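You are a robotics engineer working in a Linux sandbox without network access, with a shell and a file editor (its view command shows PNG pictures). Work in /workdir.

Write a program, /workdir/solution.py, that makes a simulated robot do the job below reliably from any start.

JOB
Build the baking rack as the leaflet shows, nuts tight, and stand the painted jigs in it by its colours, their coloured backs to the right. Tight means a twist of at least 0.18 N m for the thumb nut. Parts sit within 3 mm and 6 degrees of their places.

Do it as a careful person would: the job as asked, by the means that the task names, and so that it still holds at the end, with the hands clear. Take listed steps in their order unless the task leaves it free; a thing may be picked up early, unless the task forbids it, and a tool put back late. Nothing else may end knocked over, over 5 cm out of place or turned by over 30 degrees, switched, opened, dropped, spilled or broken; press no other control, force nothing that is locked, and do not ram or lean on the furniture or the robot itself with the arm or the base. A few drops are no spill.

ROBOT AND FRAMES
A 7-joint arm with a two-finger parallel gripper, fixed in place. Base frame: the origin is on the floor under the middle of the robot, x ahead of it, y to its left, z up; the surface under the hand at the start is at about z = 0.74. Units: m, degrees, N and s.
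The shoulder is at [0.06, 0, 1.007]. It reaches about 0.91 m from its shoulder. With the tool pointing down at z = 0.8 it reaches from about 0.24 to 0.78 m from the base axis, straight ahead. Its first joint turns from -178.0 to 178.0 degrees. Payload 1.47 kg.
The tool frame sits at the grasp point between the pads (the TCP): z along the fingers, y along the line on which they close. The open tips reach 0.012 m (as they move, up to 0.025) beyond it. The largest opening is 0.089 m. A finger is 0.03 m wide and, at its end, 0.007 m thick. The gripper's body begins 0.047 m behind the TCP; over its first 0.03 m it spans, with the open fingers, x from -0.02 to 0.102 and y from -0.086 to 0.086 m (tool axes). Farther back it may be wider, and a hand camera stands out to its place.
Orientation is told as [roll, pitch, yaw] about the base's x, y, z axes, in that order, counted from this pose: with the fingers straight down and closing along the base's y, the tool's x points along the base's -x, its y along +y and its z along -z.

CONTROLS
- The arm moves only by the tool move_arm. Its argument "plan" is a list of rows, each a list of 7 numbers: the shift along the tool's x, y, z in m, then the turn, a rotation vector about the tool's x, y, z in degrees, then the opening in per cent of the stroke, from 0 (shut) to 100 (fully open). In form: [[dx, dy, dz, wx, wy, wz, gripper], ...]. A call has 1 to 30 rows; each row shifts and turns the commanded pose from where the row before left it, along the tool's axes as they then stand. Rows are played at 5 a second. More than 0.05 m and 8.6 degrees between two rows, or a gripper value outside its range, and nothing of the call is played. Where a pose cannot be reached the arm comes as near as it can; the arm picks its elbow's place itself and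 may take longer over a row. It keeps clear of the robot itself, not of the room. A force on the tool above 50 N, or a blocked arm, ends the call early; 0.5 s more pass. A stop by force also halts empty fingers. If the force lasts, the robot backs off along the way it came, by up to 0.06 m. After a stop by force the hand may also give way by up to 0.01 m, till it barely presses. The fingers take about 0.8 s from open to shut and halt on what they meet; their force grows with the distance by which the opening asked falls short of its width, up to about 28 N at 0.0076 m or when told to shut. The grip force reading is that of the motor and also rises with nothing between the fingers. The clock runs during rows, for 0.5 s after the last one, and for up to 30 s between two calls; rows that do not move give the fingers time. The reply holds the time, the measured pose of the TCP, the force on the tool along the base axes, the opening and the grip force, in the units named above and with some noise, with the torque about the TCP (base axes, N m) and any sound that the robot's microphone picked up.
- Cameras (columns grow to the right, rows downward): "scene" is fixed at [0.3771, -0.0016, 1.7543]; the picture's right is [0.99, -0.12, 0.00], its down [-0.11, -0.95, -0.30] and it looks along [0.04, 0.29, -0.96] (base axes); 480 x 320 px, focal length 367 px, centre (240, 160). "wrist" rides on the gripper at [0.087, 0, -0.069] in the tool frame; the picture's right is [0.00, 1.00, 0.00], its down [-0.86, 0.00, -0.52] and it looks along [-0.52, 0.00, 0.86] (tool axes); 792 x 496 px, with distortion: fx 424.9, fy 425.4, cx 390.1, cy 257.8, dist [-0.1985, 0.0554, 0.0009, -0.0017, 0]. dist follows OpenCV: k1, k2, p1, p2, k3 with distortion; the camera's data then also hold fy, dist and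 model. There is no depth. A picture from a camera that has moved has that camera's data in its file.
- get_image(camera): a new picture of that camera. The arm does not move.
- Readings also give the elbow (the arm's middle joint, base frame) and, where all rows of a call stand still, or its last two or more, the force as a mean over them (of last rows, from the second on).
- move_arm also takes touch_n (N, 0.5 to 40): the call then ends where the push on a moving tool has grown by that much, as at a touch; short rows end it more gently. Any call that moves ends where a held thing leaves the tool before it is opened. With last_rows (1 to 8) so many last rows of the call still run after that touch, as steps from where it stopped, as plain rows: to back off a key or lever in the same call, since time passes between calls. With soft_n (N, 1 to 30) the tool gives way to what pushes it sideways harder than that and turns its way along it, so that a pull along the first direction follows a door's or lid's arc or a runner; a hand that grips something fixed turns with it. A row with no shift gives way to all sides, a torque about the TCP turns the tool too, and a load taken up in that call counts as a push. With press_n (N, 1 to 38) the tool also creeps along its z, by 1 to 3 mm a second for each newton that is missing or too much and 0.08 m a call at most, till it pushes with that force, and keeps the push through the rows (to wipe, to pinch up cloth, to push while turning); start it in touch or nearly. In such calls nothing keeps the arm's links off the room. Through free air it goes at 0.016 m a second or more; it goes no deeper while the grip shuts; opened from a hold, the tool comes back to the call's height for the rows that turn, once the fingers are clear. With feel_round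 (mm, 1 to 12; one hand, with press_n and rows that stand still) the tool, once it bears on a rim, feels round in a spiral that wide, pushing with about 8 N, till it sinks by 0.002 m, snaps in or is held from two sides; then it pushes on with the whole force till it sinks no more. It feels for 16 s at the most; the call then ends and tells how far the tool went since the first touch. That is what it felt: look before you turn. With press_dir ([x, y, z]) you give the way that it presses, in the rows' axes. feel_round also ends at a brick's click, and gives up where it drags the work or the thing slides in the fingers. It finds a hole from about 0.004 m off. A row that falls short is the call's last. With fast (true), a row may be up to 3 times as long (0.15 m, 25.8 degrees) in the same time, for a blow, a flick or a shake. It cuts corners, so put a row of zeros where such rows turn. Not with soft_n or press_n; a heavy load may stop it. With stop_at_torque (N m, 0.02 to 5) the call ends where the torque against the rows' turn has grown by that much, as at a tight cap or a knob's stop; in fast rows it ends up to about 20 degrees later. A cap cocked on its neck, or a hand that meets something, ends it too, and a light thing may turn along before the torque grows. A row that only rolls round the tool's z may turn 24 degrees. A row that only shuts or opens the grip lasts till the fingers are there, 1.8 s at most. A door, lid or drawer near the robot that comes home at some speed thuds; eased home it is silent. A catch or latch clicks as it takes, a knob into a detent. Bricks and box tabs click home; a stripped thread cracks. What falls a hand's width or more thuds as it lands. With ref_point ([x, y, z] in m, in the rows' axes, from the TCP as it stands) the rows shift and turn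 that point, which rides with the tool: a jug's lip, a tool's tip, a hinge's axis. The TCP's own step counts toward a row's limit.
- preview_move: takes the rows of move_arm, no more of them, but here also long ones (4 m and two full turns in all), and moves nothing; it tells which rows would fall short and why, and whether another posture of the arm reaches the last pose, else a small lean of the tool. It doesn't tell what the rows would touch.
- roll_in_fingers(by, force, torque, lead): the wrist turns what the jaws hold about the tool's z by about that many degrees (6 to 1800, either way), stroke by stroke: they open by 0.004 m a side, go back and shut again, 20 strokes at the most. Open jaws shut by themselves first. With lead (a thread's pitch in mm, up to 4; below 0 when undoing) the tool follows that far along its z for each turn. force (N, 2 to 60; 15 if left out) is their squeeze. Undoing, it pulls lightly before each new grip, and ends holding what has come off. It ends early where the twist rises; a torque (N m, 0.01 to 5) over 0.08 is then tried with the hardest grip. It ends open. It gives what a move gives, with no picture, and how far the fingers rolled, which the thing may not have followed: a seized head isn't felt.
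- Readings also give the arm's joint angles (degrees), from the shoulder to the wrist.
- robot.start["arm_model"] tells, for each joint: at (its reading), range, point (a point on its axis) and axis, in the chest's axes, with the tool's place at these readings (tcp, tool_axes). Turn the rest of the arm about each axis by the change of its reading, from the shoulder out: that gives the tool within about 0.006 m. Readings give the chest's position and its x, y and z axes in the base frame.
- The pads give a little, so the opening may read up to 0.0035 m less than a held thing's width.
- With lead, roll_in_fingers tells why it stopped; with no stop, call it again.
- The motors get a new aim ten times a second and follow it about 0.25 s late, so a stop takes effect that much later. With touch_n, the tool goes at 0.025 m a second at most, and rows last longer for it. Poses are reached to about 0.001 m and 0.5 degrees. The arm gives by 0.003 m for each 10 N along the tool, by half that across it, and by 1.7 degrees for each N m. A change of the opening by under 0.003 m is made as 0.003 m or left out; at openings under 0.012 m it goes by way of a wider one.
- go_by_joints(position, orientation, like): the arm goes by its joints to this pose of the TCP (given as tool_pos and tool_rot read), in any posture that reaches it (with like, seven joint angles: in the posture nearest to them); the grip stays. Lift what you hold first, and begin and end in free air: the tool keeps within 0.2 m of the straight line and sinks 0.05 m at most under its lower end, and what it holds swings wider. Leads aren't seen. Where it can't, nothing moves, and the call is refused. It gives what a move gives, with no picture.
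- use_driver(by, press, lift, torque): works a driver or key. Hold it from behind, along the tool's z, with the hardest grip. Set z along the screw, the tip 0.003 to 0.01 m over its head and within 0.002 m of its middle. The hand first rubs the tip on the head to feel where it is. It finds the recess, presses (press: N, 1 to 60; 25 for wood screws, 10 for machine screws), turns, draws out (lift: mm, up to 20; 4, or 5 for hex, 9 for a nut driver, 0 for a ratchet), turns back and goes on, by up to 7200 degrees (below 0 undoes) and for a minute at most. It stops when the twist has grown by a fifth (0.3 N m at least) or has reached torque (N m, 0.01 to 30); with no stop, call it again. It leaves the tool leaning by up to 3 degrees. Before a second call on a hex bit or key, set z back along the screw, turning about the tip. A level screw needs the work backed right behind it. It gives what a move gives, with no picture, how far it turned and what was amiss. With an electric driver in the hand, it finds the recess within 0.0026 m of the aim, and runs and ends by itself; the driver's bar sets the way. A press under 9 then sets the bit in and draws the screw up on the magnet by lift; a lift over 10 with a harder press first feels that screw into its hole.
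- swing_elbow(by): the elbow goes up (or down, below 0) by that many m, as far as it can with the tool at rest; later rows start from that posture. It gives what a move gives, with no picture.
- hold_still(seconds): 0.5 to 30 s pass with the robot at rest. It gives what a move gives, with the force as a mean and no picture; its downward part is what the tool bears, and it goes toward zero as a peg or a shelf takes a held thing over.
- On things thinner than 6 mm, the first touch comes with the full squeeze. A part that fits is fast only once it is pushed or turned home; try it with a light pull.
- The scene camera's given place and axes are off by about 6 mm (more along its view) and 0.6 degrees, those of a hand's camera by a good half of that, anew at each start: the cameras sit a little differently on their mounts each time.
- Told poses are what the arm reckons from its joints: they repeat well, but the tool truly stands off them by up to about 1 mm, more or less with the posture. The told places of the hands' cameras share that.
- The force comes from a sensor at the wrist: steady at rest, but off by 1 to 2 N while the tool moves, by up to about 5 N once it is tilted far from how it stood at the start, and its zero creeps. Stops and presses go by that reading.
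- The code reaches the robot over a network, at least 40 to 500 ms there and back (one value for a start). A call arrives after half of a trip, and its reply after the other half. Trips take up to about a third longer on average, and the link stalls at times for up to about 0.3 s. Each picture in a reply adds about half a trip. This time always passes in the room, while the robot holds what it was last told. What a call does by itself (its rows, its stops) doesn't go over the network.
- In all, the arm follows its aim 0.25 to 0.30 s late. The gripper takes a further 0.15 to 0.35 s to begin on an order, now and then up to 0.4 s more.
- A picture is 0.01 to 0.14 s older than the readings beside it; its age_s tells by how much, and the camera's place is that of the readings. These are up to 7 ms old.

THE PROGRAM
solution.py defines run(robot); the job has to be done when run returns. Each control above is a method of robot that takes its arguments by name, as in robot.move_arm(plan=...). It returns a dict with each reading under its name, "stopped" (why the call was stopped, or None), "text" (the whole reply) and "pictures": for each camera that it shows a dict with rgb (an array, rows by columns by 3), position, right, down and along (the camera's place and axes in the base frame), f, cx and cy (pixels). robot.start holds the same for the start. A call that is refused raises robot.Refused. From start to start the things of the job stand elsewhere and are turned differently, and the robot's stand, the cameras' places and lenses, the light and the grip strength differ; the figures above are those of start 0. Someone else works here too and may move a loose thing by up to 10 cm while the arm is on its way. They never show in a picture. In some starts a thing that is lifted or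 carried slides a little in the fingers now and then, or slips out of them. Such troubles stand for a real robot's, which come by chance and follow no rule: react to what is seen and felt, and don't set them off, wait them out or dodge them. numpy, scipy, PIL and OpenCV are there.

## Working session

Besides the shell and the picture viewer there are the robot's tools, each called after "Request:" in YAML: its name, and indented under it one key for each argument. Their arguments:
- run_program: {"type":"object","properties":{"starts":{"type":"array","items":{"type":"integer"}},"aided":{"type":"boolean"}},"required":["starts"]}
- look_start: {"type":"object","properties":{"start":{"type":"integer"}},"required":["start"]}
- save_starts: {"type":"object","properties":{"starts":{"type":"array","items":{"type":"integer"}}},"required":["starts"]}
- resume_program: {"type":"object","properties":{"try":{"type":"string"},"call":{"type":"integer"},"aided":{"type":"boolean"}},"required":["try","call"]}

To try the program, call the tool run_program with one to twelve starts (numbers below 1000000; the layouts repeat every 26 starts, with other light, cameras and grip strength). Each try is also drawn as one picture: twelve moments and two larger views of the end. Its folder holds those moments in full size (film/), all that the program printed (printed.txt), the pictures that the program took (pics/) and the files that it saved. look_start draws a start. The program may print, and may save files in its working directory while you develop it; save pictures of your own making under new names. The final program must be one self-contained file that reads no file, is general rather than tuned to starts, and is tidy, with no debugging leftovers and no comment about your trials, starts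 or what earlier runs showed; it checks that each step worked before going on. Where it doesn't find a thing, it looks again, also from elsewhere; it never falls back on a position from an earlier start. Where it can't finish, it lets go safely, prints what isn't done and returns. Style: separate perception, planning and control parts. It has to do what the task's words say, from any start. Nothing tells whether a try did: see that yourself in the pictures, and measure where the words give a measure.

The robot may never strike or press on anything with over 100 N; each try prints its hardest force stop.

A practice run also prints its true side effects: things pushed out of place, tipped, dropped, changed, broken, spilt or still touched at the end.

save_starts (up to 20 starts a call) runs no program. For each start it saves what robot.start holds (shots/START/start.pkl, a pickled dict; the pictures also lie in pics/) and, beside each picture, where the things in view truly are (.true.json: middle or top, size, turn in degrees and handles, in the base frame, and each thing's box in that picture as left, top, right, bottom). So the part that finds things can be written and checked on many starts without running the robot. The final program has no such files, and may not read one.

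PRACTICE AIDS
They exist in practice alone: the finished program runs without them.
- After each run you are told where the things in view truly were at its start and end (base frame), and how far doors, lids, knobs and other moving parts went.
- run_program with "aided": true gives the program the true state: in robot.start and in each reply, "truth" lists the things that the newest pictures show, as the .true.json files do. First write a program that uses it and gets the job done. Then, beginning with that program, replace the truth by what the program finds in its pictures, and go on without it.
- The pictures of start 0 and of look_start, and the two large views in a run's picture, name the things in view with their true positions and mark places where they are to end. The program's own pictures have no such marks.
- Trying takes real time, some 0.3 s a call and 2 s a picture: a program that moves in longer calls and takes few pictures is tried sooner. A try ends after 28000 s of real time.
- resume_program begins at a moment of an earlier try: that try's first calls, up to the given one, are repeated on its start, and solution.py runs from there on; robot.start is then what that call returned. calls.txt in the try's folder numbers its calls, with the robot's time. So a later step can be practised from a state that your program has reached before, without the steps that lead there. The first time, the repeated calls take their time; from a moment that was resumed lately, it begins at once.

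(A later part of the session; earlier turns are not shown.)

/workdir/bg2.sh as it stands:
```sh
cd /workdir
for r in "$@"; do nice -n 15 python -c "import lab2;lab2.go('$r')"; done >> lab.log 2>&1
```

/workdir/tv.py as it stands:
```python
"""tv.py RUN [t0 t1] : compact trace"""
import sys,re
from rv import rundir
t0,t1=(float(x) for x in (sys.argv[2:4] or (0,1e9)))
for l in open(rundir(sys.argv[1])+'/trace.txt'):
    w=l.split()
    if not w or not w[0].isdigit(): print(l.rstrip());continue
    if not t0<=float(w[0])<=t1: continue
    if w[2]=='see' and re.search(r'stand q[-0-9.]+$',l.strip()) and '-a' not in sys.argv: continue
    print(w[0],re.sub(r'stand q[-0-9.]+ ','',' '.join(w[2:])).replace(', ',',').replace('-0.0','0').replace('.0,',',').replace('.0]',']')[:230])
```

Request:
run_program:
  starts: [104,105,107,108,109,113,114,117,118,120,121,122]
  aided: true

```text
start 104: the program ran to its end; ended at 2850 s after 1249 calls; force stops 0; side effects: bake jig high4 on the floor; picture: runs/022_start104/film.png
truly, at the start (base frame, m): baking stand middle [0.522, 0.269, 0.779], turned -45.0 degrees; slotted bar middle [0.381, 0.115, 0.754], turned -54.0 degrees; short spacer middle [0.53, 0.399, 0.752], turned -160.0 degrees; short spacer middle [0.648, -0.059, 0.752], turned -6.0 degrees; slotted bar middle [0.429, 0.21, 0.754], turned -40.0 degrees; long spacer middle [0.729, 0.097, 0.765], turned -166.0 degrees; long spacer middle [0.695, 0.184, 0.777], turned -134.0 degrees; blue bait fish jig middle [0.372, 0.415, 0.784], turned -45.0 degrees; bronze bait fish jig middle [0.226, 0.31, 0.745], turned 32.0 degrees; pink bait fish jig middle [0.44, 0.424, 0.745], turned 166.0 degrees; bronze bait fish jig middle [0.308, 0.413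, 0.784], turned -45.0 degrees; blue bait fish jig middle [0.276, 0.224, 0.745], turned 2.0 degrees; bronze bait fish jig middle [0.482, 0.463, 0.745], turned 38.0 degrees; green bait fish jig middle [0.339, 0.382, 0.784], turned -45.0 degrees; pink bait fish jig middle [0.149, 0.305, 0.745], turned -65.0 degrees; green bait fish jig middle [0.34, 0.446, 0.784], turned -45.0 degrees
truly, at the end (base frame, m): baking stand middle [0.521, 0.268, 0.779], turned -45.0 degrees; slotted bar middle [0.546, 0.294, 0.794], turned -45.0 degrees; slotted bar middle [0.496, 0.242, 0.768], turned -45.0 degrees; long spacer middle [0.621, 0.218, 0.773], turned 130.0 degrees; long spacer middle [0.471, 0.368, 0.773], turned 166.0 degrees; blue bait fish jig middle [0.59, 0.247, 0.822], turned -45.0 degrees; bronze bait fish jig middle [0.54, 0.195, 0.796], turned -45.0 degrees; pink bait fish jig middle [0.539, 0.298, 0.822], turned -46.0 degrees; bronze bait fish jig middle [0.514, 0.324, 0.822], turned -45.0 degrees; bronze bait fish jig middle [0.439, 0.298, 0.796], turned -48.0 degrees; green bait fish jig middle [0.516, 0.222, 0.796], turned -45.0 degrees; pink bait fish jig middle [0.491, 0.247, 0.796], turned -45.0 degrees; green bait fish jig middle [0.465, 0.273, 0.796], turned -45.0 degrees; bronze bait fish jig middle [0.565, 0.273, 0.822], turned -45.0 degrees; thumb nut middle [0.622, 0.219, 0.815], turned -72.0 degrees; thumb nut middle [0.421, 0.318, 0.789], turned -146.0 degrees
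cpu 353 pics 388 undone 1

start 105: the program ran to its end; ended at 2424 s after 1004 calls; force stops 0; side effects: none; picture: runs/022_start105/film.png
truly, at the start (base frame, m): baking stand middle [0.535, 0.382, 0.779], turned -48.0 degrees; slotted bar middle [0.368, 0.198, 0.754], turned -62.0 degrees; short spacer middle [0.74, 0.178, 0.752], turned -114.0 degrees; short spacer middle [0.697, 0.096, 0.752], turned -117.0 degrees; slotted bar middle [0.416, 0.25, 0.754], turned -46.0 degrees; long spacer middle [0.718, 0.119, 0.765], turned -52.0 degrees; long spacer middle [0.469, 0.06, 0.765], turned -98.0 degrees; blue bait fish jig middle [0.372, 0.486, 0.784], turned -45.0 degrees; bronze bait fish jig middle [0.22, 0.4, 0.745], turned 33.0 degrees; pink bait fish jig middle [0.404, 0.518, 0.784], turned -45.0 degrees; bronze bait fish jig middle [0.308, 0.484, 0.784], turned -45.0 degrees; blue bait fish jig middle [0.237, 0.304, 0.745], turned 67.0 degrees; bronze bait fish jig middle [0.354, 0.625, 0.743], turned 85.0 degrees; green bait fish jig middle [0.425, 0.322, 0.745], turned -170.0 degrees; pink bait fish jig middle [0.187, 0.366, 0.745], turned 120.0 degrees; green bait fish jig middle [0.34, 0.517, 0.784], turned -45.0 degrees
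truly, at the end (base frame, m): baking stand middle [0.534, 0.381, 0.779], turned -48.0 degrees; slotted bar middle [0.56, 0.406, 0.794], turned 132.0 degrees; slotted bar middle [0.507, 0.357, 0.768], turned -48.0 degrees; long spacer middle [0.631, 0.327, 0.773], turned -26.0 degrees; long spacer middle [0.489, 0.483, 0.773], turned -102.0 degrees; blue bait fish jig middle [0.506, 0.464, 0.822], turned -49.0 degrees; bronze bait fish jig middle [0.453, 0.416, 0.796], turned -51.0 degrees; pink bait fish jig middle [0.555, 0.412, 0.822], turned -48.0 degrees; bronze bait fish jig middle [0.579, 0.385, 0.822], turned -48.0 degrees; blue bait fish jig middle [0.603, 0.358, 0.822], turned -48.0 degrees; bronze bait fish jig middle [0.551, 0.311, 0.796], turned -48.0 degrees; green bait fish jig middle [0.526, 0.336, 0.796], turned -48.0 degrees; pink bait fish jig middle [0.501, 0.363, 0.796], turned -49.0 degrees; green bait fish jig middle [0.477, 0.389, 0.796], turned -49.0 degrees; bronze bait fish jig middle [0.531, 0.438, 0.822], turned -48.0 degrees; thumb nut middle [0.436, 0.435, 0.789], turned -161.0 degrees
cpu 221 pics 242 undone 0

start 107: the program ran to its end; ended at 3516 s after 646 calls; force stops 0; side effects: none; picture: runs/022_start107/film.png
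truly, at the start (base frame, m): baking stand middle [0.515, 0.255, 0.779], turned 140.0 degrees; slotted bar middle [0.389, 0.156, 0.754], turned -45.0 degrees; short spacer middle [0.644, -0.026, 0.752], turned 84.0 degrees; short spacer middle [0.581, -0.062, 0.752], turned 170.0 degrees; slotted bar middle [0.337, 0.149, 0.754], turned -40.0 degrees; long spacer middle [0.555, 0.37, 0.765], turned -158.0 degrees; long spacer middle [0.623, 0.296, 0.765], turned -89.0 degrees; blue bait fish jig middle [0.372, 0.415, 0.784], turned -45.0 degrees; bronze bait fish jig middle [0.23, 0.413, 0.745], turned -47.0 degrees; pink bait fish jig middle [0.451, 0.469, 0.745], turned 18.0 degrees; bronze bait fish jig middle [0.308, 0.413, 0.784], turned -45.0 degrees; blue bait fish jig middle [0.294, 0.26, 0.745], turned -47.0 degrees; bronze bait fish jig middle [0.342, 0.504, 0.745], turned 152.0 degrees; green bait fish jig middle [0.339, 0.382, 0.784], turned -45.0 degrees; pink bait fish jig middle [0.186, 0.301, 0.745], turned 11.0 degrees; green bait fish jig middle [0.34, 0.446, 0.784], turned -45.0 degrees
truly, at the end (base frame, m): baking stand middle [0.514, 0.253, 0.779], turned 140.0 degrees; slotted bar middle [0.492, 0.225, 0.794], turned -40.0 degrees; short spacer middle [0.618, 0.212, 0.76], turned 103.0 degrees; short spacer middle [0.457, 0.349, 0.76], turned -143.0 degrees; slotted bar middle [0.537, 0.281, 0.768], turned -40.0 degrees; long spacer middle [0.411, 0.294, 0.773], turned 12.0 degrees; blue bait fish jig middle [0.372, 0.415, 0.785], turned -45.0 degrees; pink bait fish jig middle [0.451, 0.469, 0.745], turned 18.0 degrees; bronze bait fish jig middle [0.342, 0.504, 0.745], turned 152.0 degrees; green bait fish jig middle [0.339, 0.382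, 0.785], turned -45.0 degrees; green bait fish jig middle [0.34, 0.446, 0.785], turned -45.0 degrees; bronze bait fish jig middle [0.493, 0.002, 0.745], turned -179.0 degrees; thumb nut middle [0.572, 0.157, 0.815], turned -20.0 degrees; thumb nut middle [0.619, 0.212, 0.789], turned -156.0 degrees; thumb nut middle [0.41, 0.294, 0.815], turned -138.0 degrees; thumb nut middle [0.457, 0.349, 0.789], turned 81.0 degrees
TIME
cpu 162 pics 182 undone 11

start 108: the program ran to its end; ended at 3140 s after 1354 calls; force stops 0; side effects: none; picture: runs/022_start108/film.png
truly, at the start (base frame, m): baking stand middle [0.598, 0.259, 0.779], turned -44.0 degrees; slotted bar middle [0.425, 0.06, 0.754], turned 133.0 degrees; short spacer middle [0.729, -0.09, 0.752], turned 151.0 degrees; short spacer middle [0.662, -0.141, 0.752], turned -92.0 degrees; slotted bar middle [0.526, 0.147, 0.754], turned -52.0 degrees; long spacer middle [0.554, -0.078, 0.765], turned -81.0 degrees; long spacer middle [0.561, -0.015, 0.765], turned 78.0 degrees; blue bait fish jig middle [0.442, 0.344, 0.784], turned -45.0 degrees; bronze bait fish jig middle [0.293, 0.313, 0.745], turned 157.0 degrees; pink bait fish jig middle [0.499, 0.428, 0.745], turned 83.0 degrees; bronze bait fish jig middle [0.379, 0.343, 0.784], turned -45.0 degrees; blue bait fish jig middle [0.306, 0.173, 0.745], turned -119.0 degrees; bronze bait fish jig middle [0.49, 0.507, 0.745], turned 80.0 degrees; green bait fish jig middle [0.41, 0.312, 0.784], turned -45.0 degrees; pink bait fish jig middle [0.269, 0.279, 0.747], turned -54.0 degrees; green bait fish jig middle [0.411, 0.375, 0.784], turned -45.0 degrees
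truly, at the end (base frame, m): baking stand middle [0.597, 0.258, 0.779], turned -44.0 degrees; slotted bar middle [0.621, 0.284, 0.794], turned 136.0 degrees; slotted bar middle [0.572, 0.232, 0.768], turned -44.0 degrees; long spacer middle [0.546, 0.357, 0.773], turned -26.0 degrees; long spacer middle [0.7, 0.211, 0.773], turned 23.0 degrees; blue bait fish jig middle [0.669, 0.24, 0.822], turned -45.0 degrees; bronze bait fish jig middle [0.619, 0.188, 0.796], turned -45.0 degrees; pink bait fish jig middle [0.566, 0.237, 0.796], turned -44.0 degrees; bronze bait fish jig middle [0.642, 0.264, 0.822], turned -44.0 degrees; blue bait fish jig middle [0.564, 0.339, 0.822], turned -45.0 degrees; bronze bait fish jig middle [0.515, 0.288, 0.796], turned -43.0 degrees; green bait fish jig middle [0.592, 0.211, 0.796], turned -44.0 degrees; pink bait fish jig middle [0.616, 0.29, 0.822], turned -42.0 degrees; green bait fish jig middle [0.542, 0.264, 0.796], turned -43.0 degrees; bronze bait fish jig middle [0.59, 0.315, 0.822], turned -44.0 degrees; thumb nut middle [0.699, 0.211, 0.815], turned 155.0 degrees
cpu 306 pics 320 undone 0

start 109: the program ran to its end; ended at 1724 s after 721 calls; force stops 0; side effects: wire bullet01 tipped; wire stop0 tipped; wire head14 tipped; wire bullet01 was pushed out of place; wire head14 was pushed out of place; wire stop0 was pushed out of place; picture: runs/022_start109/film.png
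truly, at the start (base frame, m): baking stand middle [0.555, 0.251, 0.779], turned -45.0 degrees; slotted bar middle [0.435, 0.078, 0.754], turned 133.0 degrees; short spacer middle [0.434, 0.008, 0.752], turned -154.0 degrees; short spacer middle [0.641, 0.048, 0.764], turned 88.0 degrees; slotted bar middle [0.47, 0.16, 0.754], turned -45.0 degrees; long spacer middle [0.774, 0.071, 0.765], turned 39.0 degrees; long spacer middle [0.505, 0.068, 0.765], turned 70.0 degrees; blue bait fish jig middle [0.407, 0.379, 0.784], turned -45.0 degrees; bronze bait fish jig middle [0.277, 0.369, 0.745], turned -62.0 degrees; pink bait fish jig middle [0.489, 0.388, 0.745], turned -44.0 degrees; bronze bait fish jig middle [0.343, 0.378, 0.784], turned -45.0 degrees; blue bait fish jig middle [0.241, 0.216, 0.745], turned -153.0 degrees; bronze bait fish jig middle [0.495, 0.541, 0.745], turned -124.0 degrees; green bait fish jig middle [0.374, 0.347, 0.784], turned -45.0 degrees; pink bait fish jig middle [0.247, 0.283, 0.745], turned -136.0 degrees; green bait fish jig middle [0.341, 0.421, 0.745], turned -25.0 degrees
truly, at the end (base frame, m): baking stand middle [0.555, 0.251, 0.779], turned -45.0 degrees; slotted bar middle [0.434, 0.077, 0.754], turned 133.0 degrees; short spacer middle [0.455, 0.301, 0.76], turned -171.0 degrees; short spacer middle [0.504, 0.045, 0.747], turned -97.0 degrees; slotted bar middle [0.47, 0.16, 0.754], turned -45.0 degrees; long spacer middle [0.505, 0.351, 0.773], turned 48.0 degrees; long spacer middle [0.655, 0.201, 0.773], turned 157.0 degrees; blue bait fish jig middle [0.407, 0.379, 0.784], turned -45.0 degrees; bronze bait fish jig middle [0.277, 0.369, 0.745], turned -62.0 degrees; pink bait fish jig middle [0.49, 0.471, 0.745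], turned 31.0 degrees; bronze bait fish jig middle [0.343, 0.378, 0.784], turned -45.0 degrees; blue bait fish jig middle [0.241, 0.216, 0.745], turned -153.0 degrees; bronze bait fish jig middle [0.495, 0.541, 0.745], turned -124.0 degrees; green bait fish jig middle [0.374, 0.347, 0.784], turned -45.0 degrees; pink bait fish jig middle [0.247, 0.283, 0.745], turned -136.0 degrees; green bait fish jig middle [0.341, 0.421, 0.745], turned -25.0 degrees
cpu 393 pics 221 undone 17

start 113: the program ran to its end; ended at 471 s after 219 calls; force stops 0; side effects: none; picture: runs/022_start113/film.png
truly, at the start (base frame, m): baking stand middle [0.661, 0.216, 0.779], turned -45.0 degrees; slotted bar middle [0.535, 0.072, 0.754], turned 143.0 degrees; short spacer middle [0.852, -0.02, 0.747], turned -137.0 degrees; short spacer middle [0.909, 0.001, 0.752], turned -33.0 degrees; slotted bar middle [0.576, 0.137, 0.754], turned -43.0 degrees; long spacer middle [0.926, 0.082, 0.765], turned 45.0 degrees; long spacer middle [0.835, 0.17, 0.765], turned -10.0 degrees; blue bait fish jig middle [0.514, 0.345, 0.784], turned -45.0 degrees; bronze bait fish jig middle [0.381, 0.322, 0.745], turned 148.0 degrees; pink bait fish jig middle [0.591, 0.367, 0.745], turned 1.0 degrees; bronze bait fish jig middle [0.449, 0.343, 0.784], turned -45.0 degrees; blue bait fish jig middle [0.335, 0.163, 0.743], turned -177.0 degrees; bronze bait fish jig middle [0.514, 0.408, 0.784], turned -45.0 degrees; green bait fish jig middle [0.524, 0.317, 0.771], turned -178.0 degrees; pink bait fish jig middle [0.368, 0.243, 0.745], turned 46.0 degrees; green bait fish jig middle [0.482, 0.375, 0.784], turned -45.0 degrees
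truly, at the end (base frame, m): baking stand middle [0.661, 0.215, 0.779], turned -45.0 degrees; slotted bar middle [0.535, 0.072, 0.754], turned 143.0 degrees; short spacer middle [0.815, -0.088, 0.747], turned 81.0 degrees; slotted bar middle [0.576, 0.137, 0.754], turned -43.0 degrees; long spacer middle [0.762, 0.167, 0.773], turned 67.0 degrees; long spacer middle [0.611, 0.315, 0.773], turned 81.0 degrees; blue bait fish jig middle [0.514, 0.345, 0.784], turned -45.0 degrees; bronze bait fish jig middle [0.381, 0.322, 0.745], turned 148.0 degrees; bronze bait fish jig middle [0.449, 0.343, 0.785], turned -45.0 degrees; blue bait fish jig middle [0.335, 0.163, 0.743], turned -177.0 degrees; bronze bait fish jig middle [0.514, 0.408, 0.785], turned -45.0 degrees; green bait fish jig middle [0.524, 0.317, 0.771], turned -178.0 degrees; pink bait fish jig middle [0.368, 0.243, 0.745], turned 46.0 degrees; green bait fish jig middle [0.482, 0.375, 0.785], turned -45.0 degrees; bronze bait fish jig middle [0.448, 0.279, 0.785], turned -45.0 degrees; thumb nut middle [0.7, -0.084, 0.76], turned -101.0 degrees
cpu 245 pics 68 undone 17

start 114: the program ran to its end; ended at 3506 s after 1493 calls; force stops 0; side effects: bake jig high0 on the floor; picture: runs/022_start114/film.png
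truly, at the start (base frame, m): baking stand middle [0.636, 0.308, 0.779], turned -42.0 degrees; slotted bar middle [0.43, 0.221, 0.754], turned -44.0 degrees; short spacer middle [0.631, 0.121, 0.752], turned 154.0 degrees; short spacer middle [0.535, 0.061, 0.752], turned 114.0 degrees; slotted bar middle [0.524, 0.223, 0.754], turned -42.0 degrees; long spacer middle [0.821, 0.234, 0.765], turned 49.0 degrees; long spacer middle [0.827, 0.075, 0.765], turned 113.0 degrees; blue bait fish jig middle [0.556, 0.453, 0.746], turned 18.0 degrees; bronze bait fish jig middle [0.349, 0.458, 0.745], turned -117.0 degrees; pink bait fish jig middle [0.609, 0.454, 0.745], turned -119.0 degrees; bronze bait fish jig middle [0.427, 0.5, 0.745], turned -42.0 degrees; blue bait fish jig middle [0.504, 0.404, 0.745], turned 135.0 degrees; bronze bait fish jig middle [0.52, 0.551, 0.745], turned -150.0 degrees; green bait fish jig middle [0.445, 0.418, 0.785], turned -45.0 degrees; pink bait fish jig middle [0.349, 0.384, 0.785], turned -45.0 degrees; green bait fish jig middle [0.46, 0.564, 0.745], turned 103.0 degrees
truly, at the end (base frame, m): baking stand middle [0.608, 0.292, 0.779], turned -45.0 degrees; slotted bar middle [0.633, 0.318, 0.794], turned -45.0 degrees; short spacer middle [0.508, 0.342, 0.76], turned -173.0 degrees; slotted bar middle [0.582, 0.267, 0.768], turned -45.0 degrees; long spacer middle [0.56, 0.393, 0.773], turned 112.0 degrees; bronze bait fish jig middle [0.601, 0.348, 0.822], turned -46.0 degrees; pink bait fish jig middle [0.626, 0.322, 0.822], turned -46.0 degrees; bronze bait fish jig middle [0.626, 0.22, 0.796], turned -47.0 degrees; blue bait fish jig middle [0.678, 0.272, 0.822], turned -48.0 degrees; bronze bait fish jig middle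 [0.52, 0.551, 0.745], turned -152.0 degrees; green bait fish jig middle [0.602, 0.248, 0.796], turned -46.0 degrees; pink bait fish jig middle [0.577, 0.273, 0.796], turned -46.0 degrees; green bait fish jig middle [0.432, 0.568, 0.745], turned 100.0 degrees; bronze bait fish jig middle [0.653, 0.298, 0.822], turned -45.0 degrees; thumb nut middle [0.708, 0.242, 0.815], turned 7.0 degrees; thumb nut middle [0.508, 0.342, 0.789], turned -69.0 degrees
TIME
cpu 393 pics 407 undone 3

start 117: the program ran to its end; ended at 2823 s after 1191 calls; force stops 2, the hardest at 50 N; side effects: wire bullet01 was pushed out of place; picture: runs/022_start117/film.png
truly, at the start (base frame, m): baking stand middle [0.59, 0.216, 0.779], turned -45.0 degrees; slotted bar middle [0.463, 0.033, 0.754], turned 147.0 degrees; short spacer middle [0.488, 0.161, 0.752], turned 98.0 degrees; short spacer middle [0.579, -0.052, 0.752], turned -105.0 degrees; slotted bar middle [0.479, 0.101, 0.754], turned 137.0 degrees; long spacer middle [0.862, 0.026, 0.765], turned 29.0 degrees; long spacer middle [0.541, 0.087, 0.765], turned 69.0 degrees; blue bait fish jig middle [0.441, 0.392, 0.784], turned -50.0 degrees; bronze bait fish jig middle [0.342, 0.367, 0.784], turned -50.0 degrees; pink bait fish jig middle [0.533, 0.381, 0.746], turned 10.0 degrees; bronze bait fish jig middle [0.377, 0.396, 0.784], turned -50.0 degrees; blue bait fish jig middle [0.329, 0.185, 0.745], turned 133.0 degrees; bronze bait fish jig middle [0.59, 0.568, 0.745], turned 95.0 degrees; green bait fish jig middle [0.455, 0.227, 0.747], turned -63.0 degrees; pink bait fish jig middle [0.242, 0.248, 0.745], turned -140.0 degrees; green bait fish jig middle [0.413, 0.426, 0.784], turned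 -50.0 degrees
truly, at the end (base frame, m): baking stand middle [0.59, 0.215, 0.779], turned -45.0 degrees; slotted bar middle [0.615, 0.241, 0.794], turned 135.0 degrees; slotted bar middle [0.564, 0.19, 0.768], turned 135.0 degrees; long spacer middle [0.691, 0.165, 0.773], turned 37.0 degrees; long spacer middle [0.541, 0.316, 0.773], turned 112.0 degrees; blue bait fish jig middle [0.661, 0.195, 0.822], turned -46.0 degrees; bronze bait fish jig middle [0.584, 0.271, 0.822], turned -45.0 degrees; pink bait fish jig middle [0.558, 0.196, 0.796], turned -46.0 degrees; bronze bait fish jig middle [0.635, 0.22, 0.822], turned -45.0 degrees; blue bait fish jig middle [0.559, 0.297, 0.822], turned -46.0 degrees; green bait fish jig middle [0.533, 0.221, 0.796], turned -46.0 degrees; pink bait fish jig middle [0.61, 0.246, 0.822], turned -45.0 degrees; green bait fish jig middle [0.584, 0.17, 0.796], turned -47.0 degrees; bronze bait fish jig middle [0.61, 0.145, 0.796], turned -45.0 degrees; thumb nut middle [0.639, 0.115, 0.789], turned -99.0 degrees; thumb nut middle [0.49, 0.265, 0.789], turned 121.0 degrees
cpu 266 pics 323 undone 1

start 118: the program ran to its end; ended at 2236 s after 1006 calls; force stops 0; side effects: none; picture: runs/022_start118/film.png
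truly, at the start (base frame, m): baking stand middle [0.59, 0.216, 0.779], turned -45.0 degrees; slotted bar middle [0.488, 0.104, 0.754], turned -54.0 degrees; short spacer middle [0.791, -0.023, 0.752], turned -94.0 degrees; short spacer middle [0.599, 0.014, 0.752], turned -145.0 degrees; slotted bar middle [0.436, 0.064, 0.754], turned 138.0 degrees; long spacer middle [0.767, 0.146, 0.765], turned 118.0 degrees; long spacer middle [0.677, 0.25, 0.765], turned 19.0 degrees; blue bait fish jig middle [0.442, 0.344, 0.784], turned -45.0 degrees; bronze bait fish jig middle [0.346, 0.31, 0.784], turned -45.0 degrees; pink bait fish jig middle [0.534, 0.389, 0.745], turned 45.0 degrees; bronze bait fish jig middle [0.371, 0.374, 0.745], turned -34.0 degrees; blue bait fish jig middle [0.393, 0.232, 0.745], turned 145.0 degrees; bronze bait fish jig middle [0.474, 0.444, 0.745], turned -96.0 degrees; green bait fish jig middle [0.41, 0.312, 0.784], turned -45.0 degrees; pink bait fish jig middle [0.294, 0.305, 0.745], turned -56.0 degrees; green bait fish jig middle [0.393, 0.424, 0.745], turned 96.0 degrees
truly, at the end (base frame, m): baking stand middle [0.59, 0.216, 0.779], turned -45.0 degrees; slotted bar middle [0.566, 0.19, 0.768], turned -45.0 degrees; slotted bar middle [0.615, 0.241, 0.794], turned 135.0 degrees; long spacer middle [0.541, 0.316, 0.773], turned 84.0 degrees; blue bait fish jig middle [0.442, 0.344, 0.784], turned -45.0 degrees; bronze bait fish jig middle [0.346, 0.31, 0.784], turned -45.0 degrees; pink bait fish jig middle [0.319, 0.184, 0.746], turned -135.0 degrees; bronze bait fish jig middle [0.371, 0.374, 0.745], turned -34.0 degrees; blue bait fish jig middle [0.359, 0.177, 0.745], turned 145.0 degrees; bronze bait fish jig middle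 [0.474, 0.444, 0.745], turned -96.0 degrees; green bait fish jig middle [0.41, 0.312, 0.784], turned -45.0 degrees; pink bait fish jig middle [0.294, 0.305, 0.745], turned -56.0 degrees; green bait fish jig middle [0.393, 0.424, 0.745], turned 96.0 degrees; bronze bait fish jig middle [0.377, 0.279, 0.784], turned -45.0 degrees; thumb nut middle [0.502, 0.064, 0.752], turned -162.0 degrees; thumb nut middle [0.49, 0.265, 0.789], turned -93.0 degrees
cpu 270 pics 314 undone 11

start 120: the program ran to its end; ended at 2323 s after 970 calls; force stops 0; side effects: wire bullet01 was pushed out of place; picture: runs/022_start120/film.png
truly, at the start (base frame, m): baking stand middle [0.607, 0.293, 0.779], turned -46.0 degrees; slotted bar middle [0.444, 0.143, 0.754], turned -59.0 degrees; short spacer middle [0.582, 0.021, 0.752], turned -40.0 degrees; short spacer middle [0.836, 0.137, 0.752], turned -74.0 degrees; slotted bar middle [0.53, 0.196, 0.754], turned -30.0 degrees; long spacer middle [0.787, 0.05, 0.765], turned 62.0 degrees; long spacer middle [0.668, -0.002, 0.777], turned -132.0 degrees; blue bait fish jig middle [0.464, 0.415, 0.775], turned -122.0 degrees; bronze bait fish jig middle [0.346, 0.381, 0.784], turned -45.0 degrees; pink bait fish jig middle [0.512, 0.426, 0.745], turned 144.0 degrees; bronze bait fish jig middle [0.379, 0.413, 0.784], turned -45.0 degrees; blue bait fish jig middle [0.253, 0.264, 0.743], turned 168.0 degrees; bronze bait fish jig middle [0.392, 0.501, 0.745], turned 104.0 degrees; green bait fish jig middle [0.41, 0.382, 0.785], turned -45.0 degrees; pink bait fish jig middle [0.284, 0.361, 0.745], turned -4.0 degrees; green bait fish jig middle [0.411, 0.446, 0.784], turned -45.0 degrees
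truly, at the end (base frame, m): baking stand middle [0.607, 0.293, 0.779], turned -46.0 degrees; slotted bar middle [0.632, 0.318, 0.794], turned -46.0 degrees; slotted bar middle [0.58, 0.268, 0.768], turned -46.0 degrees; long spacer middle [0.706, 0.242, 0.773], turned 85.0 degrees; long spacer middle [0.558, 0.394, 0.773], turned -53.0 degrees; blue bait fish jig middle [0.576, 0.375, 0.822], turned -46.0 degrees; bronze bait fish jig middle [0.624, 0.221, 0.796], turned -47.0 degrees; pink bait fish jig middle [0.626, 0.324, 0.822], turned -46.0 degrees; bronze bait fish jig middle [0.653, 0.299, 0.822], turned -45.0 degrees; blue bait fish jig middle [0.676, 0.272, 0.822], turned -46.0 degrees; bronze bait fish jig middle [0.524, 0.325, 0.796], turned -46.0 degrees; green bait fish jig middle [0.6, 0.248, 0.796], turned -46.0 degrees; pink bait fish jig middle [0.575, 0.274, 0.796], turned -44.0 degrees; green bait fish jig middle [0.549, 0.298, 0.796], turned -46.0 degrees; bronze bait fish jig middle [0.602, 0.35, 0.822], turned -46.0 degrees; thumb nut middle [0.507, 0.344, 0.789], turned 156.0 degrees
cpu 227 pics 248 undone 0

start 121: the program ran to its end; ended at 1972 s after 804 calls; force stops 0; side effects: none; picture: runs/022_start121/film.png
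truly, at the start (base frame, m): baking stand middle [0.521, 0.308, 0.779], turned -43.0 degrees; slotted bar middle [0.421, 0.113, 0.754], turned -54.0 degrees; short spacer middle [0.343, 0.258, 0.752], turned -163.0 degrees; short spacer middle [0.749, 0.229, 0.764], turned -14.0 degrees; slotted bar middle [0.47, 0.231, 0.754], turned -45.0 degrees; long spacer middle [0.66, 0.344, 0.765], turned 26.0 degrees; long spacer middle [0.779, 0.143, 0.765], turned -21.0 degrees; blue bait fish jig middle [0.438, 0.458, 0.745], turned -29.0 degrees; bronze bait fish jig middle [0.24, 0.364, 0.745], turned -130.0 degrees; pink bait fish jig middle [0.425, 0.532, 0.784], turned -38.0 degrees; bronze bait fish jig middle [0.333, 0.486, 0.784], turned -38.0 degrees; blue bait fish jig middle [0.273, 0.276, 0.745], turned 81.0 degrees; bronze bait fish jig middle [0.39, 0.559, 0.784], turned -38.0 degrees; green bait fish jig middle [0.368, 0.459, 0.784], turned -38.0 degrees; pink bait fish jig middle [0.195, 0.328, 0.745], turned -143.0 degrees; green bait fish jig middle [0.362, 0.523, 0.784], turned -38.0 degrees
truly, at the end (base frame, m): baking stand middle [0.52, 0.308, 0.779], turned -43.0 degrees; slotted bar middle [0.545, 0.333, 0.794], turned -43.0 degrees; slotted bar middle [0.495, 0.281, 0.768], turned -43.0 degrees; long spacer middle [0.622, 0.261, 0.773], turned 115.0 degrees; long spacer middle [0.468, 0.406, 0.773], turned -13.0 degrees; blue bait fish jig middle [0.487, 0.387, 0.822], turned -43.0 degrees; bronze bait fish jig middle [0.438, 0.336, 0.796], turned -43.0 degrees; pink bait fish jig middle [0.539, 0.338, 0.822], turned -43.0 degrees; bronze bait fish jig middle [0.514, 0.363, 0.822], turned -44.0 degrees; blue bait fish jig middle [0.592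, 0.289, 0.822], turned -43.0 degrees; bronze bait fish jig middle [0.543, 0.237, 0.796], turned -44.0 degrees; green bait fish jig middle [0.515, 0.26, 0.796], turned -43.0 degrees; pink bait fish jig middle [0.491, 0.287, 0.796], turned -43.0 degrees; green bait fish jig middle [0.463, 0.31, 0.796], turned -43.0 degrees; bronze bait fish jig middle [0.566, 0.313, 0.822], turned -43.0 degrees; thumb nut middle [0.468, 0.406, 0.815], turned -142.0 degrees
cpu 164 pics 211 undone 0

start 122: the program ran to its end; ended at 813 s after 481 calls; force stops 0; side effects: none; picture: runs/022_start122/film.png
truly, at the start (base frame, m): baking stand middle [0.52, -0.115, 0.779], turned -90.0 degrees; slotted bar middle [0.369, -0.129, 0.754], turned -87.0 degrees; short spacer middle [0.276, -0.314, 0.752], turned 126.0 degrees; slotted bar middle [0.38, 0.174, 0.754], turned -173.0 degrees; long spacer middle [0.327, -0.273, 0.765], turned 79.0 degrees; long spacer middle [0.42, -0.259, 0.765], turned 64.0 degrees; blue bait fish jig middle [0.472, 0.038, 0.745], turned 78.0 degrees; bronze bait fish jig middle [0.414, 0.125, 0.784], turned -90.0 degrees; pink bait fish jig middle [0.615, -0.006, 0.745], turned -9.0 degrees; bronze bait fish jig middle [0.46, 0.125, 0.784], turned -90.0 degrees; blue bait fish jig middle [0.377, 0.023, 0.745], turned -108.0 degrees; bronze bait fish jig middle [0.618, 0.143, 0.745], turned 100.0 degrees; green bait fish jig middle [0.46, 0.081, 0.784], turned -90.0 degrees; pink bait fish jig middle [0.289, 0.105, 0.745], turned 105.0 degrees; green bait fish jig middle [0.506, 0.125, 0.784], turned -90.0 degrees; bronze bait fish jig middle [0.414, 0.081, 0.784], turned -90.0 degrees
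truly, at the end (base frame, m): baking stand middle [0.52, -0.115, 0.779], turned -90.0 degrees; slotted bar middle [0.484, -0.114, 0.768], turned -90.0 degrees; slotted bar middle [0.38, 0.174, 0.754], turned -173.0 degrees; long spacer middle [0.556, -0.221, 0.773], turned -156.0 degrees; long spacer middle [0.556, -0.009, 0.773], turned 53.0 degrees; blue bait fish jig middle [0.319, -0.207, 0.745], turned 121.0 degrees; bronze bait fish jig middle [0.414, 0.125, 0.785], turned -90.0 degrees; pink bait fish jig middle [0.319, -0.328, 0.745], turned -178.0 degrees; bronze bait fish jig middle [0.46, 0.125, 0.785], turned -90.0 degrees; blue bait fish jig middle [0.368, 0.023, 0.745], turned -114.0 degrees; bronze bait fish jig middle [0.618, 0.143, 0.745], turned 100.0 degrees; green bait fish jig middle [0.46, 0.081, 0.785], turned -90.0 degrees; pink bait fish jig middle [0.289, 0.105, 0.745], turned 105.0 degrees; green bait fish jig middle [0.506, 0.125, 0.785], turned -90.0 degrees; bronze bait fish jig middle [0.414, 0.081, 0.785], turned -90.0 degrees; thumb nut middle [0.383, -0.298, 0.759], turned -88.0 degrees
cpu 166 pics 168 undone 15
```

```bash
cd /workdir; tail -2 train4.log; nohup bash bg2.sh 22_105 22_108 22_121 22_120 22_104 22_117 22_114 22_118 22_122 22_109 22_107 22_113 > /dev/null 2>&1 &
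cat > tb.sh <<'EOF'
# tb.sh RUN t0 t1 : brief trace
python tv.py $1 ${2:-0} ${3:-99999} | grep -E "PLAN|!!|result|PRINT|seat False|feel|SEARCH|stop|LAYOUT|END|roll" | grep -v "PRINT.*stopped on" | sed -E 's/ pad\[.*//; s/; the commanded pose is now the measured one//; s/stopped in row [0-9]+: //' | cut -c1-${W:-140}
EOF
bash tb.sh 22_107 | tail -22; echo; bash tb.sh 22_113; echo; bash tb.sh 22_122 | tail -42
```

```text
230639 0.7 0.5988 3.91
241238 0.73 0.5858 2.09
2804 PLAN 1 front right nut :: nut@[106,-36,49.4] up1.00 q0.09 tighten
2883 roll 1080.0 dz-0.3 None
2945 roll 960.0 dz0.6 None
3007 roll 900.0 dz1.7 None
3068 roll 900.0 dz3.8 None
3080 PLAN 1 front right nut :: nut@[106,-36,49.4] up1.00 q0.03 tighten
3083 !! approach Stale
3087 PLAN 1 front right nut :: nut@[106,-36,49.4] up1.00 q0.17 tighten
3091 !! approach Stale
3095 PLAN 1 front right nut :: nut@[106,-36,49.4] up1.00 q0.07 tighten
3175 roll 1080.0 dz0.1 None
3236 roll 960.0 dz1.7 None
3297 roll 900.0 dz1.7 None
3349 roll 540.0 dz5.6 the grip shut on nothing
3359 PLAN 1 front right nut :: nut@[106,-36,49.4] up1.00 q0.06 tighten
3362 !! approach Stale
3366 PLAN 1 front right nut :: nut@[106,-36,49.4] up1.00 q0.02 tighten
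3370 !! approach Stale
3374 PLAN 1 front right nut :: nut@[106,-36,49.4] up1.00 q0.02 tighten
3454 roll 1080.0 dz0.2 None
3516 roll 960.0 dz-0.6 None
3516 END

132 SEARCH lost 2
132 PLAN 4 rear left spacer :: pink jig@[-143.5,38.3,6.3] up01 q0.44 drag28/11.8
170 PLAN 4 rear left spacer :: pink jig@[-143.2,66.8,6.3] up02 q0.69 T14>10/12.0 (('edges',-1),105)
220 PLAN 4 rear left spacer :: short spacer@[327.1,22.5,12.1] up1.00 q0.77 F45>45/1.1 ((8.5,-1),45)
262 feel dz-21.6 it sank and bears again,or is held from two sides
274 result [-106.3,-36.3,19.5] q0.22 misfit 0.26
274 PLAN 3 rear left spacer :: long spacer@[154.8,90.7,25.2] up-1.00 q0.82 F30>30/0.4 ((-17,1),30)
316 feel dz-36.4 it sank and bears again,or is held from two sides
329 result [-102,53.2,33.4] q0.57 misfit 6.80
329 PLAN 3 rear left spacer :: long spacer@[-102,53.2,33.4] up0.95 q0.57 F6>15/1.2 ((8,-1),-15)
378 result [-106,35.9,32.5] q0.49 misfit 0.20
378 PLAN 2 rear right spacer :: long spacer@[282.3,92.8,25.3] up-1.00 q0.84 F45>45/1.6 ((-8,1),45)
433 result [105.9,36.5,32.5] q0.27 misfit 0.27
433 PLAN 1 front right spacer :: short spacer@[302.6,-32.3,7.5] up00 q0.42 F30>60/4.0 ((8.5,-1),60)
458 !! approach Stale
471 PLAN 1 front right spacer :: None
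471 PRINT no move was found for: front right spacer
471 PLAN 1 front right spacer :: None
471 PRINT no move was found for: front right spacer
471 PLAN 1 front right spacer :: None
471 PRINT no move was found for: front right spacer
471 PLAN 1 front right spacer :: None
471 PRINT no move was found for: front right spacer
471 PLAN 1 front right spacer :: None
471 PRINT no move was found for: front right spacer
471 PLAN 1 front right spacer :: None
471 PRINT no move was found for: front right spacer
471 PLAN 1 front right spacer :: None
471 PRINT no move was found for: front right spacer
471 PRINT Not done: front right spacer,rear bar,front bar,rear left nut,rear right nut,front left nut,front right nut,rear jig 1 (blue),rear
471 END

50 PLAN 4 rear left spacer :: pink jig@[-91.2,86.7,6.3] up0.08 q0.25 drag51/12.4
96 PLAN 4 rear left spacer :: pink jig@[-133.4,82.5,6.3] up0.01 q0.78 drag16/11.5
130 PLAN 4 rear left spacer :: pink jig@[-138.4,75.9,6.1] up03 q0.72 T3>5/11.4 (('edges',1),-90)
176 PLAN 4 rear left spacer :: blue jig@[-152.3,-71.2,7] up0.01 q0.59 drag81/12.3
208 PLAN 4 rear left spacer :: blue jig@[-130.4,-85,6.2] up0.01 q0.75 drag54/10.5
275 SEARCH lost 0
275 PLAN 4 rear left spacer :: blue jig@[-120.1,-88.1,7.4] up0.06 q0.57 drag38/12.2
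311 PLAN 4 rear left spacer :: blue jig@[-109.7,-115.2,7.7] up0.05 q0.76 drag22/10.7
342 PLAN 4 rear left spacer :: blue jig@[-119.8,-98.6,6.2] up0.02 q0.80 T17>10/10.7 (('edges',-1),-105)
386 PLAN 4 rear left spacer :: long spacer@[144,-99.8,24.8] up1.00 q0.56 F1>1/-0.2 ((17,-1),0)
430 result [-105.8,36.2,32.5] q0.45 misfit 0.21
430 PLAN 3 rear right spacer :: short spacer@[-14.6,-235.6,11.9] up-1.00 q0.82 F30>30/0.3 ((-8.5,1),-30)
480 result [-105.8,-35.9,19.5] q0.27 misfit 0.22
512 SEARCH lost 0
512 PLAN 2 rear right spacer :: long spacer@[157.7,-192.9,24.8] up-1.00 q0.91 F1>1/-0.1 ((-17,1),0)
562 result [106.7,36.1,32.5] q0.63 misfit 0.33
562 PLAN 1 front right spacer :: short spacer@[198.7,-244.3,11.8] up-1.00 q0.89 F1>1/-0.1 ((-8.5,1),0)
606 result [106.4,-36.7,19.5] q0.32 misfit 0.37
606 PLAN 2 rear bar :: bar@[14.2,-151.2,0] up1.00 q0.72 F1>1/0.7 ((0,1),0)
648 result [0,-36.8,13.9] q0.64 misfit 0.68
680 SEARCH lost 0
680 PLAN 1 rear bar :: None
680 PRINT no move was found for: rear bar
711 SEARCH lost 0
711 PLAN 1 rear bar :: None
711 PRINT no move was found for: rear bar
747 SEARCH lost 0
747 PLAN 1 rear bar :: None
747 PRINT no move was found for: rear bar
782 SEARCH lost 0
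782 PLAN 1 rear bar :: None
782 PRINT no move was found for: rear bar
813 SEARCH lost 0
813 PLAN 1 rear bar :: None
813 PRINT no move was found for: rear bar
813 PRINT Not done: rear bar,rear left nut,rear right nut,front left nut,front right nut,rear jig 1 (blue),rear jig 2 (bronze),rear jig 3 (p
813 END
```

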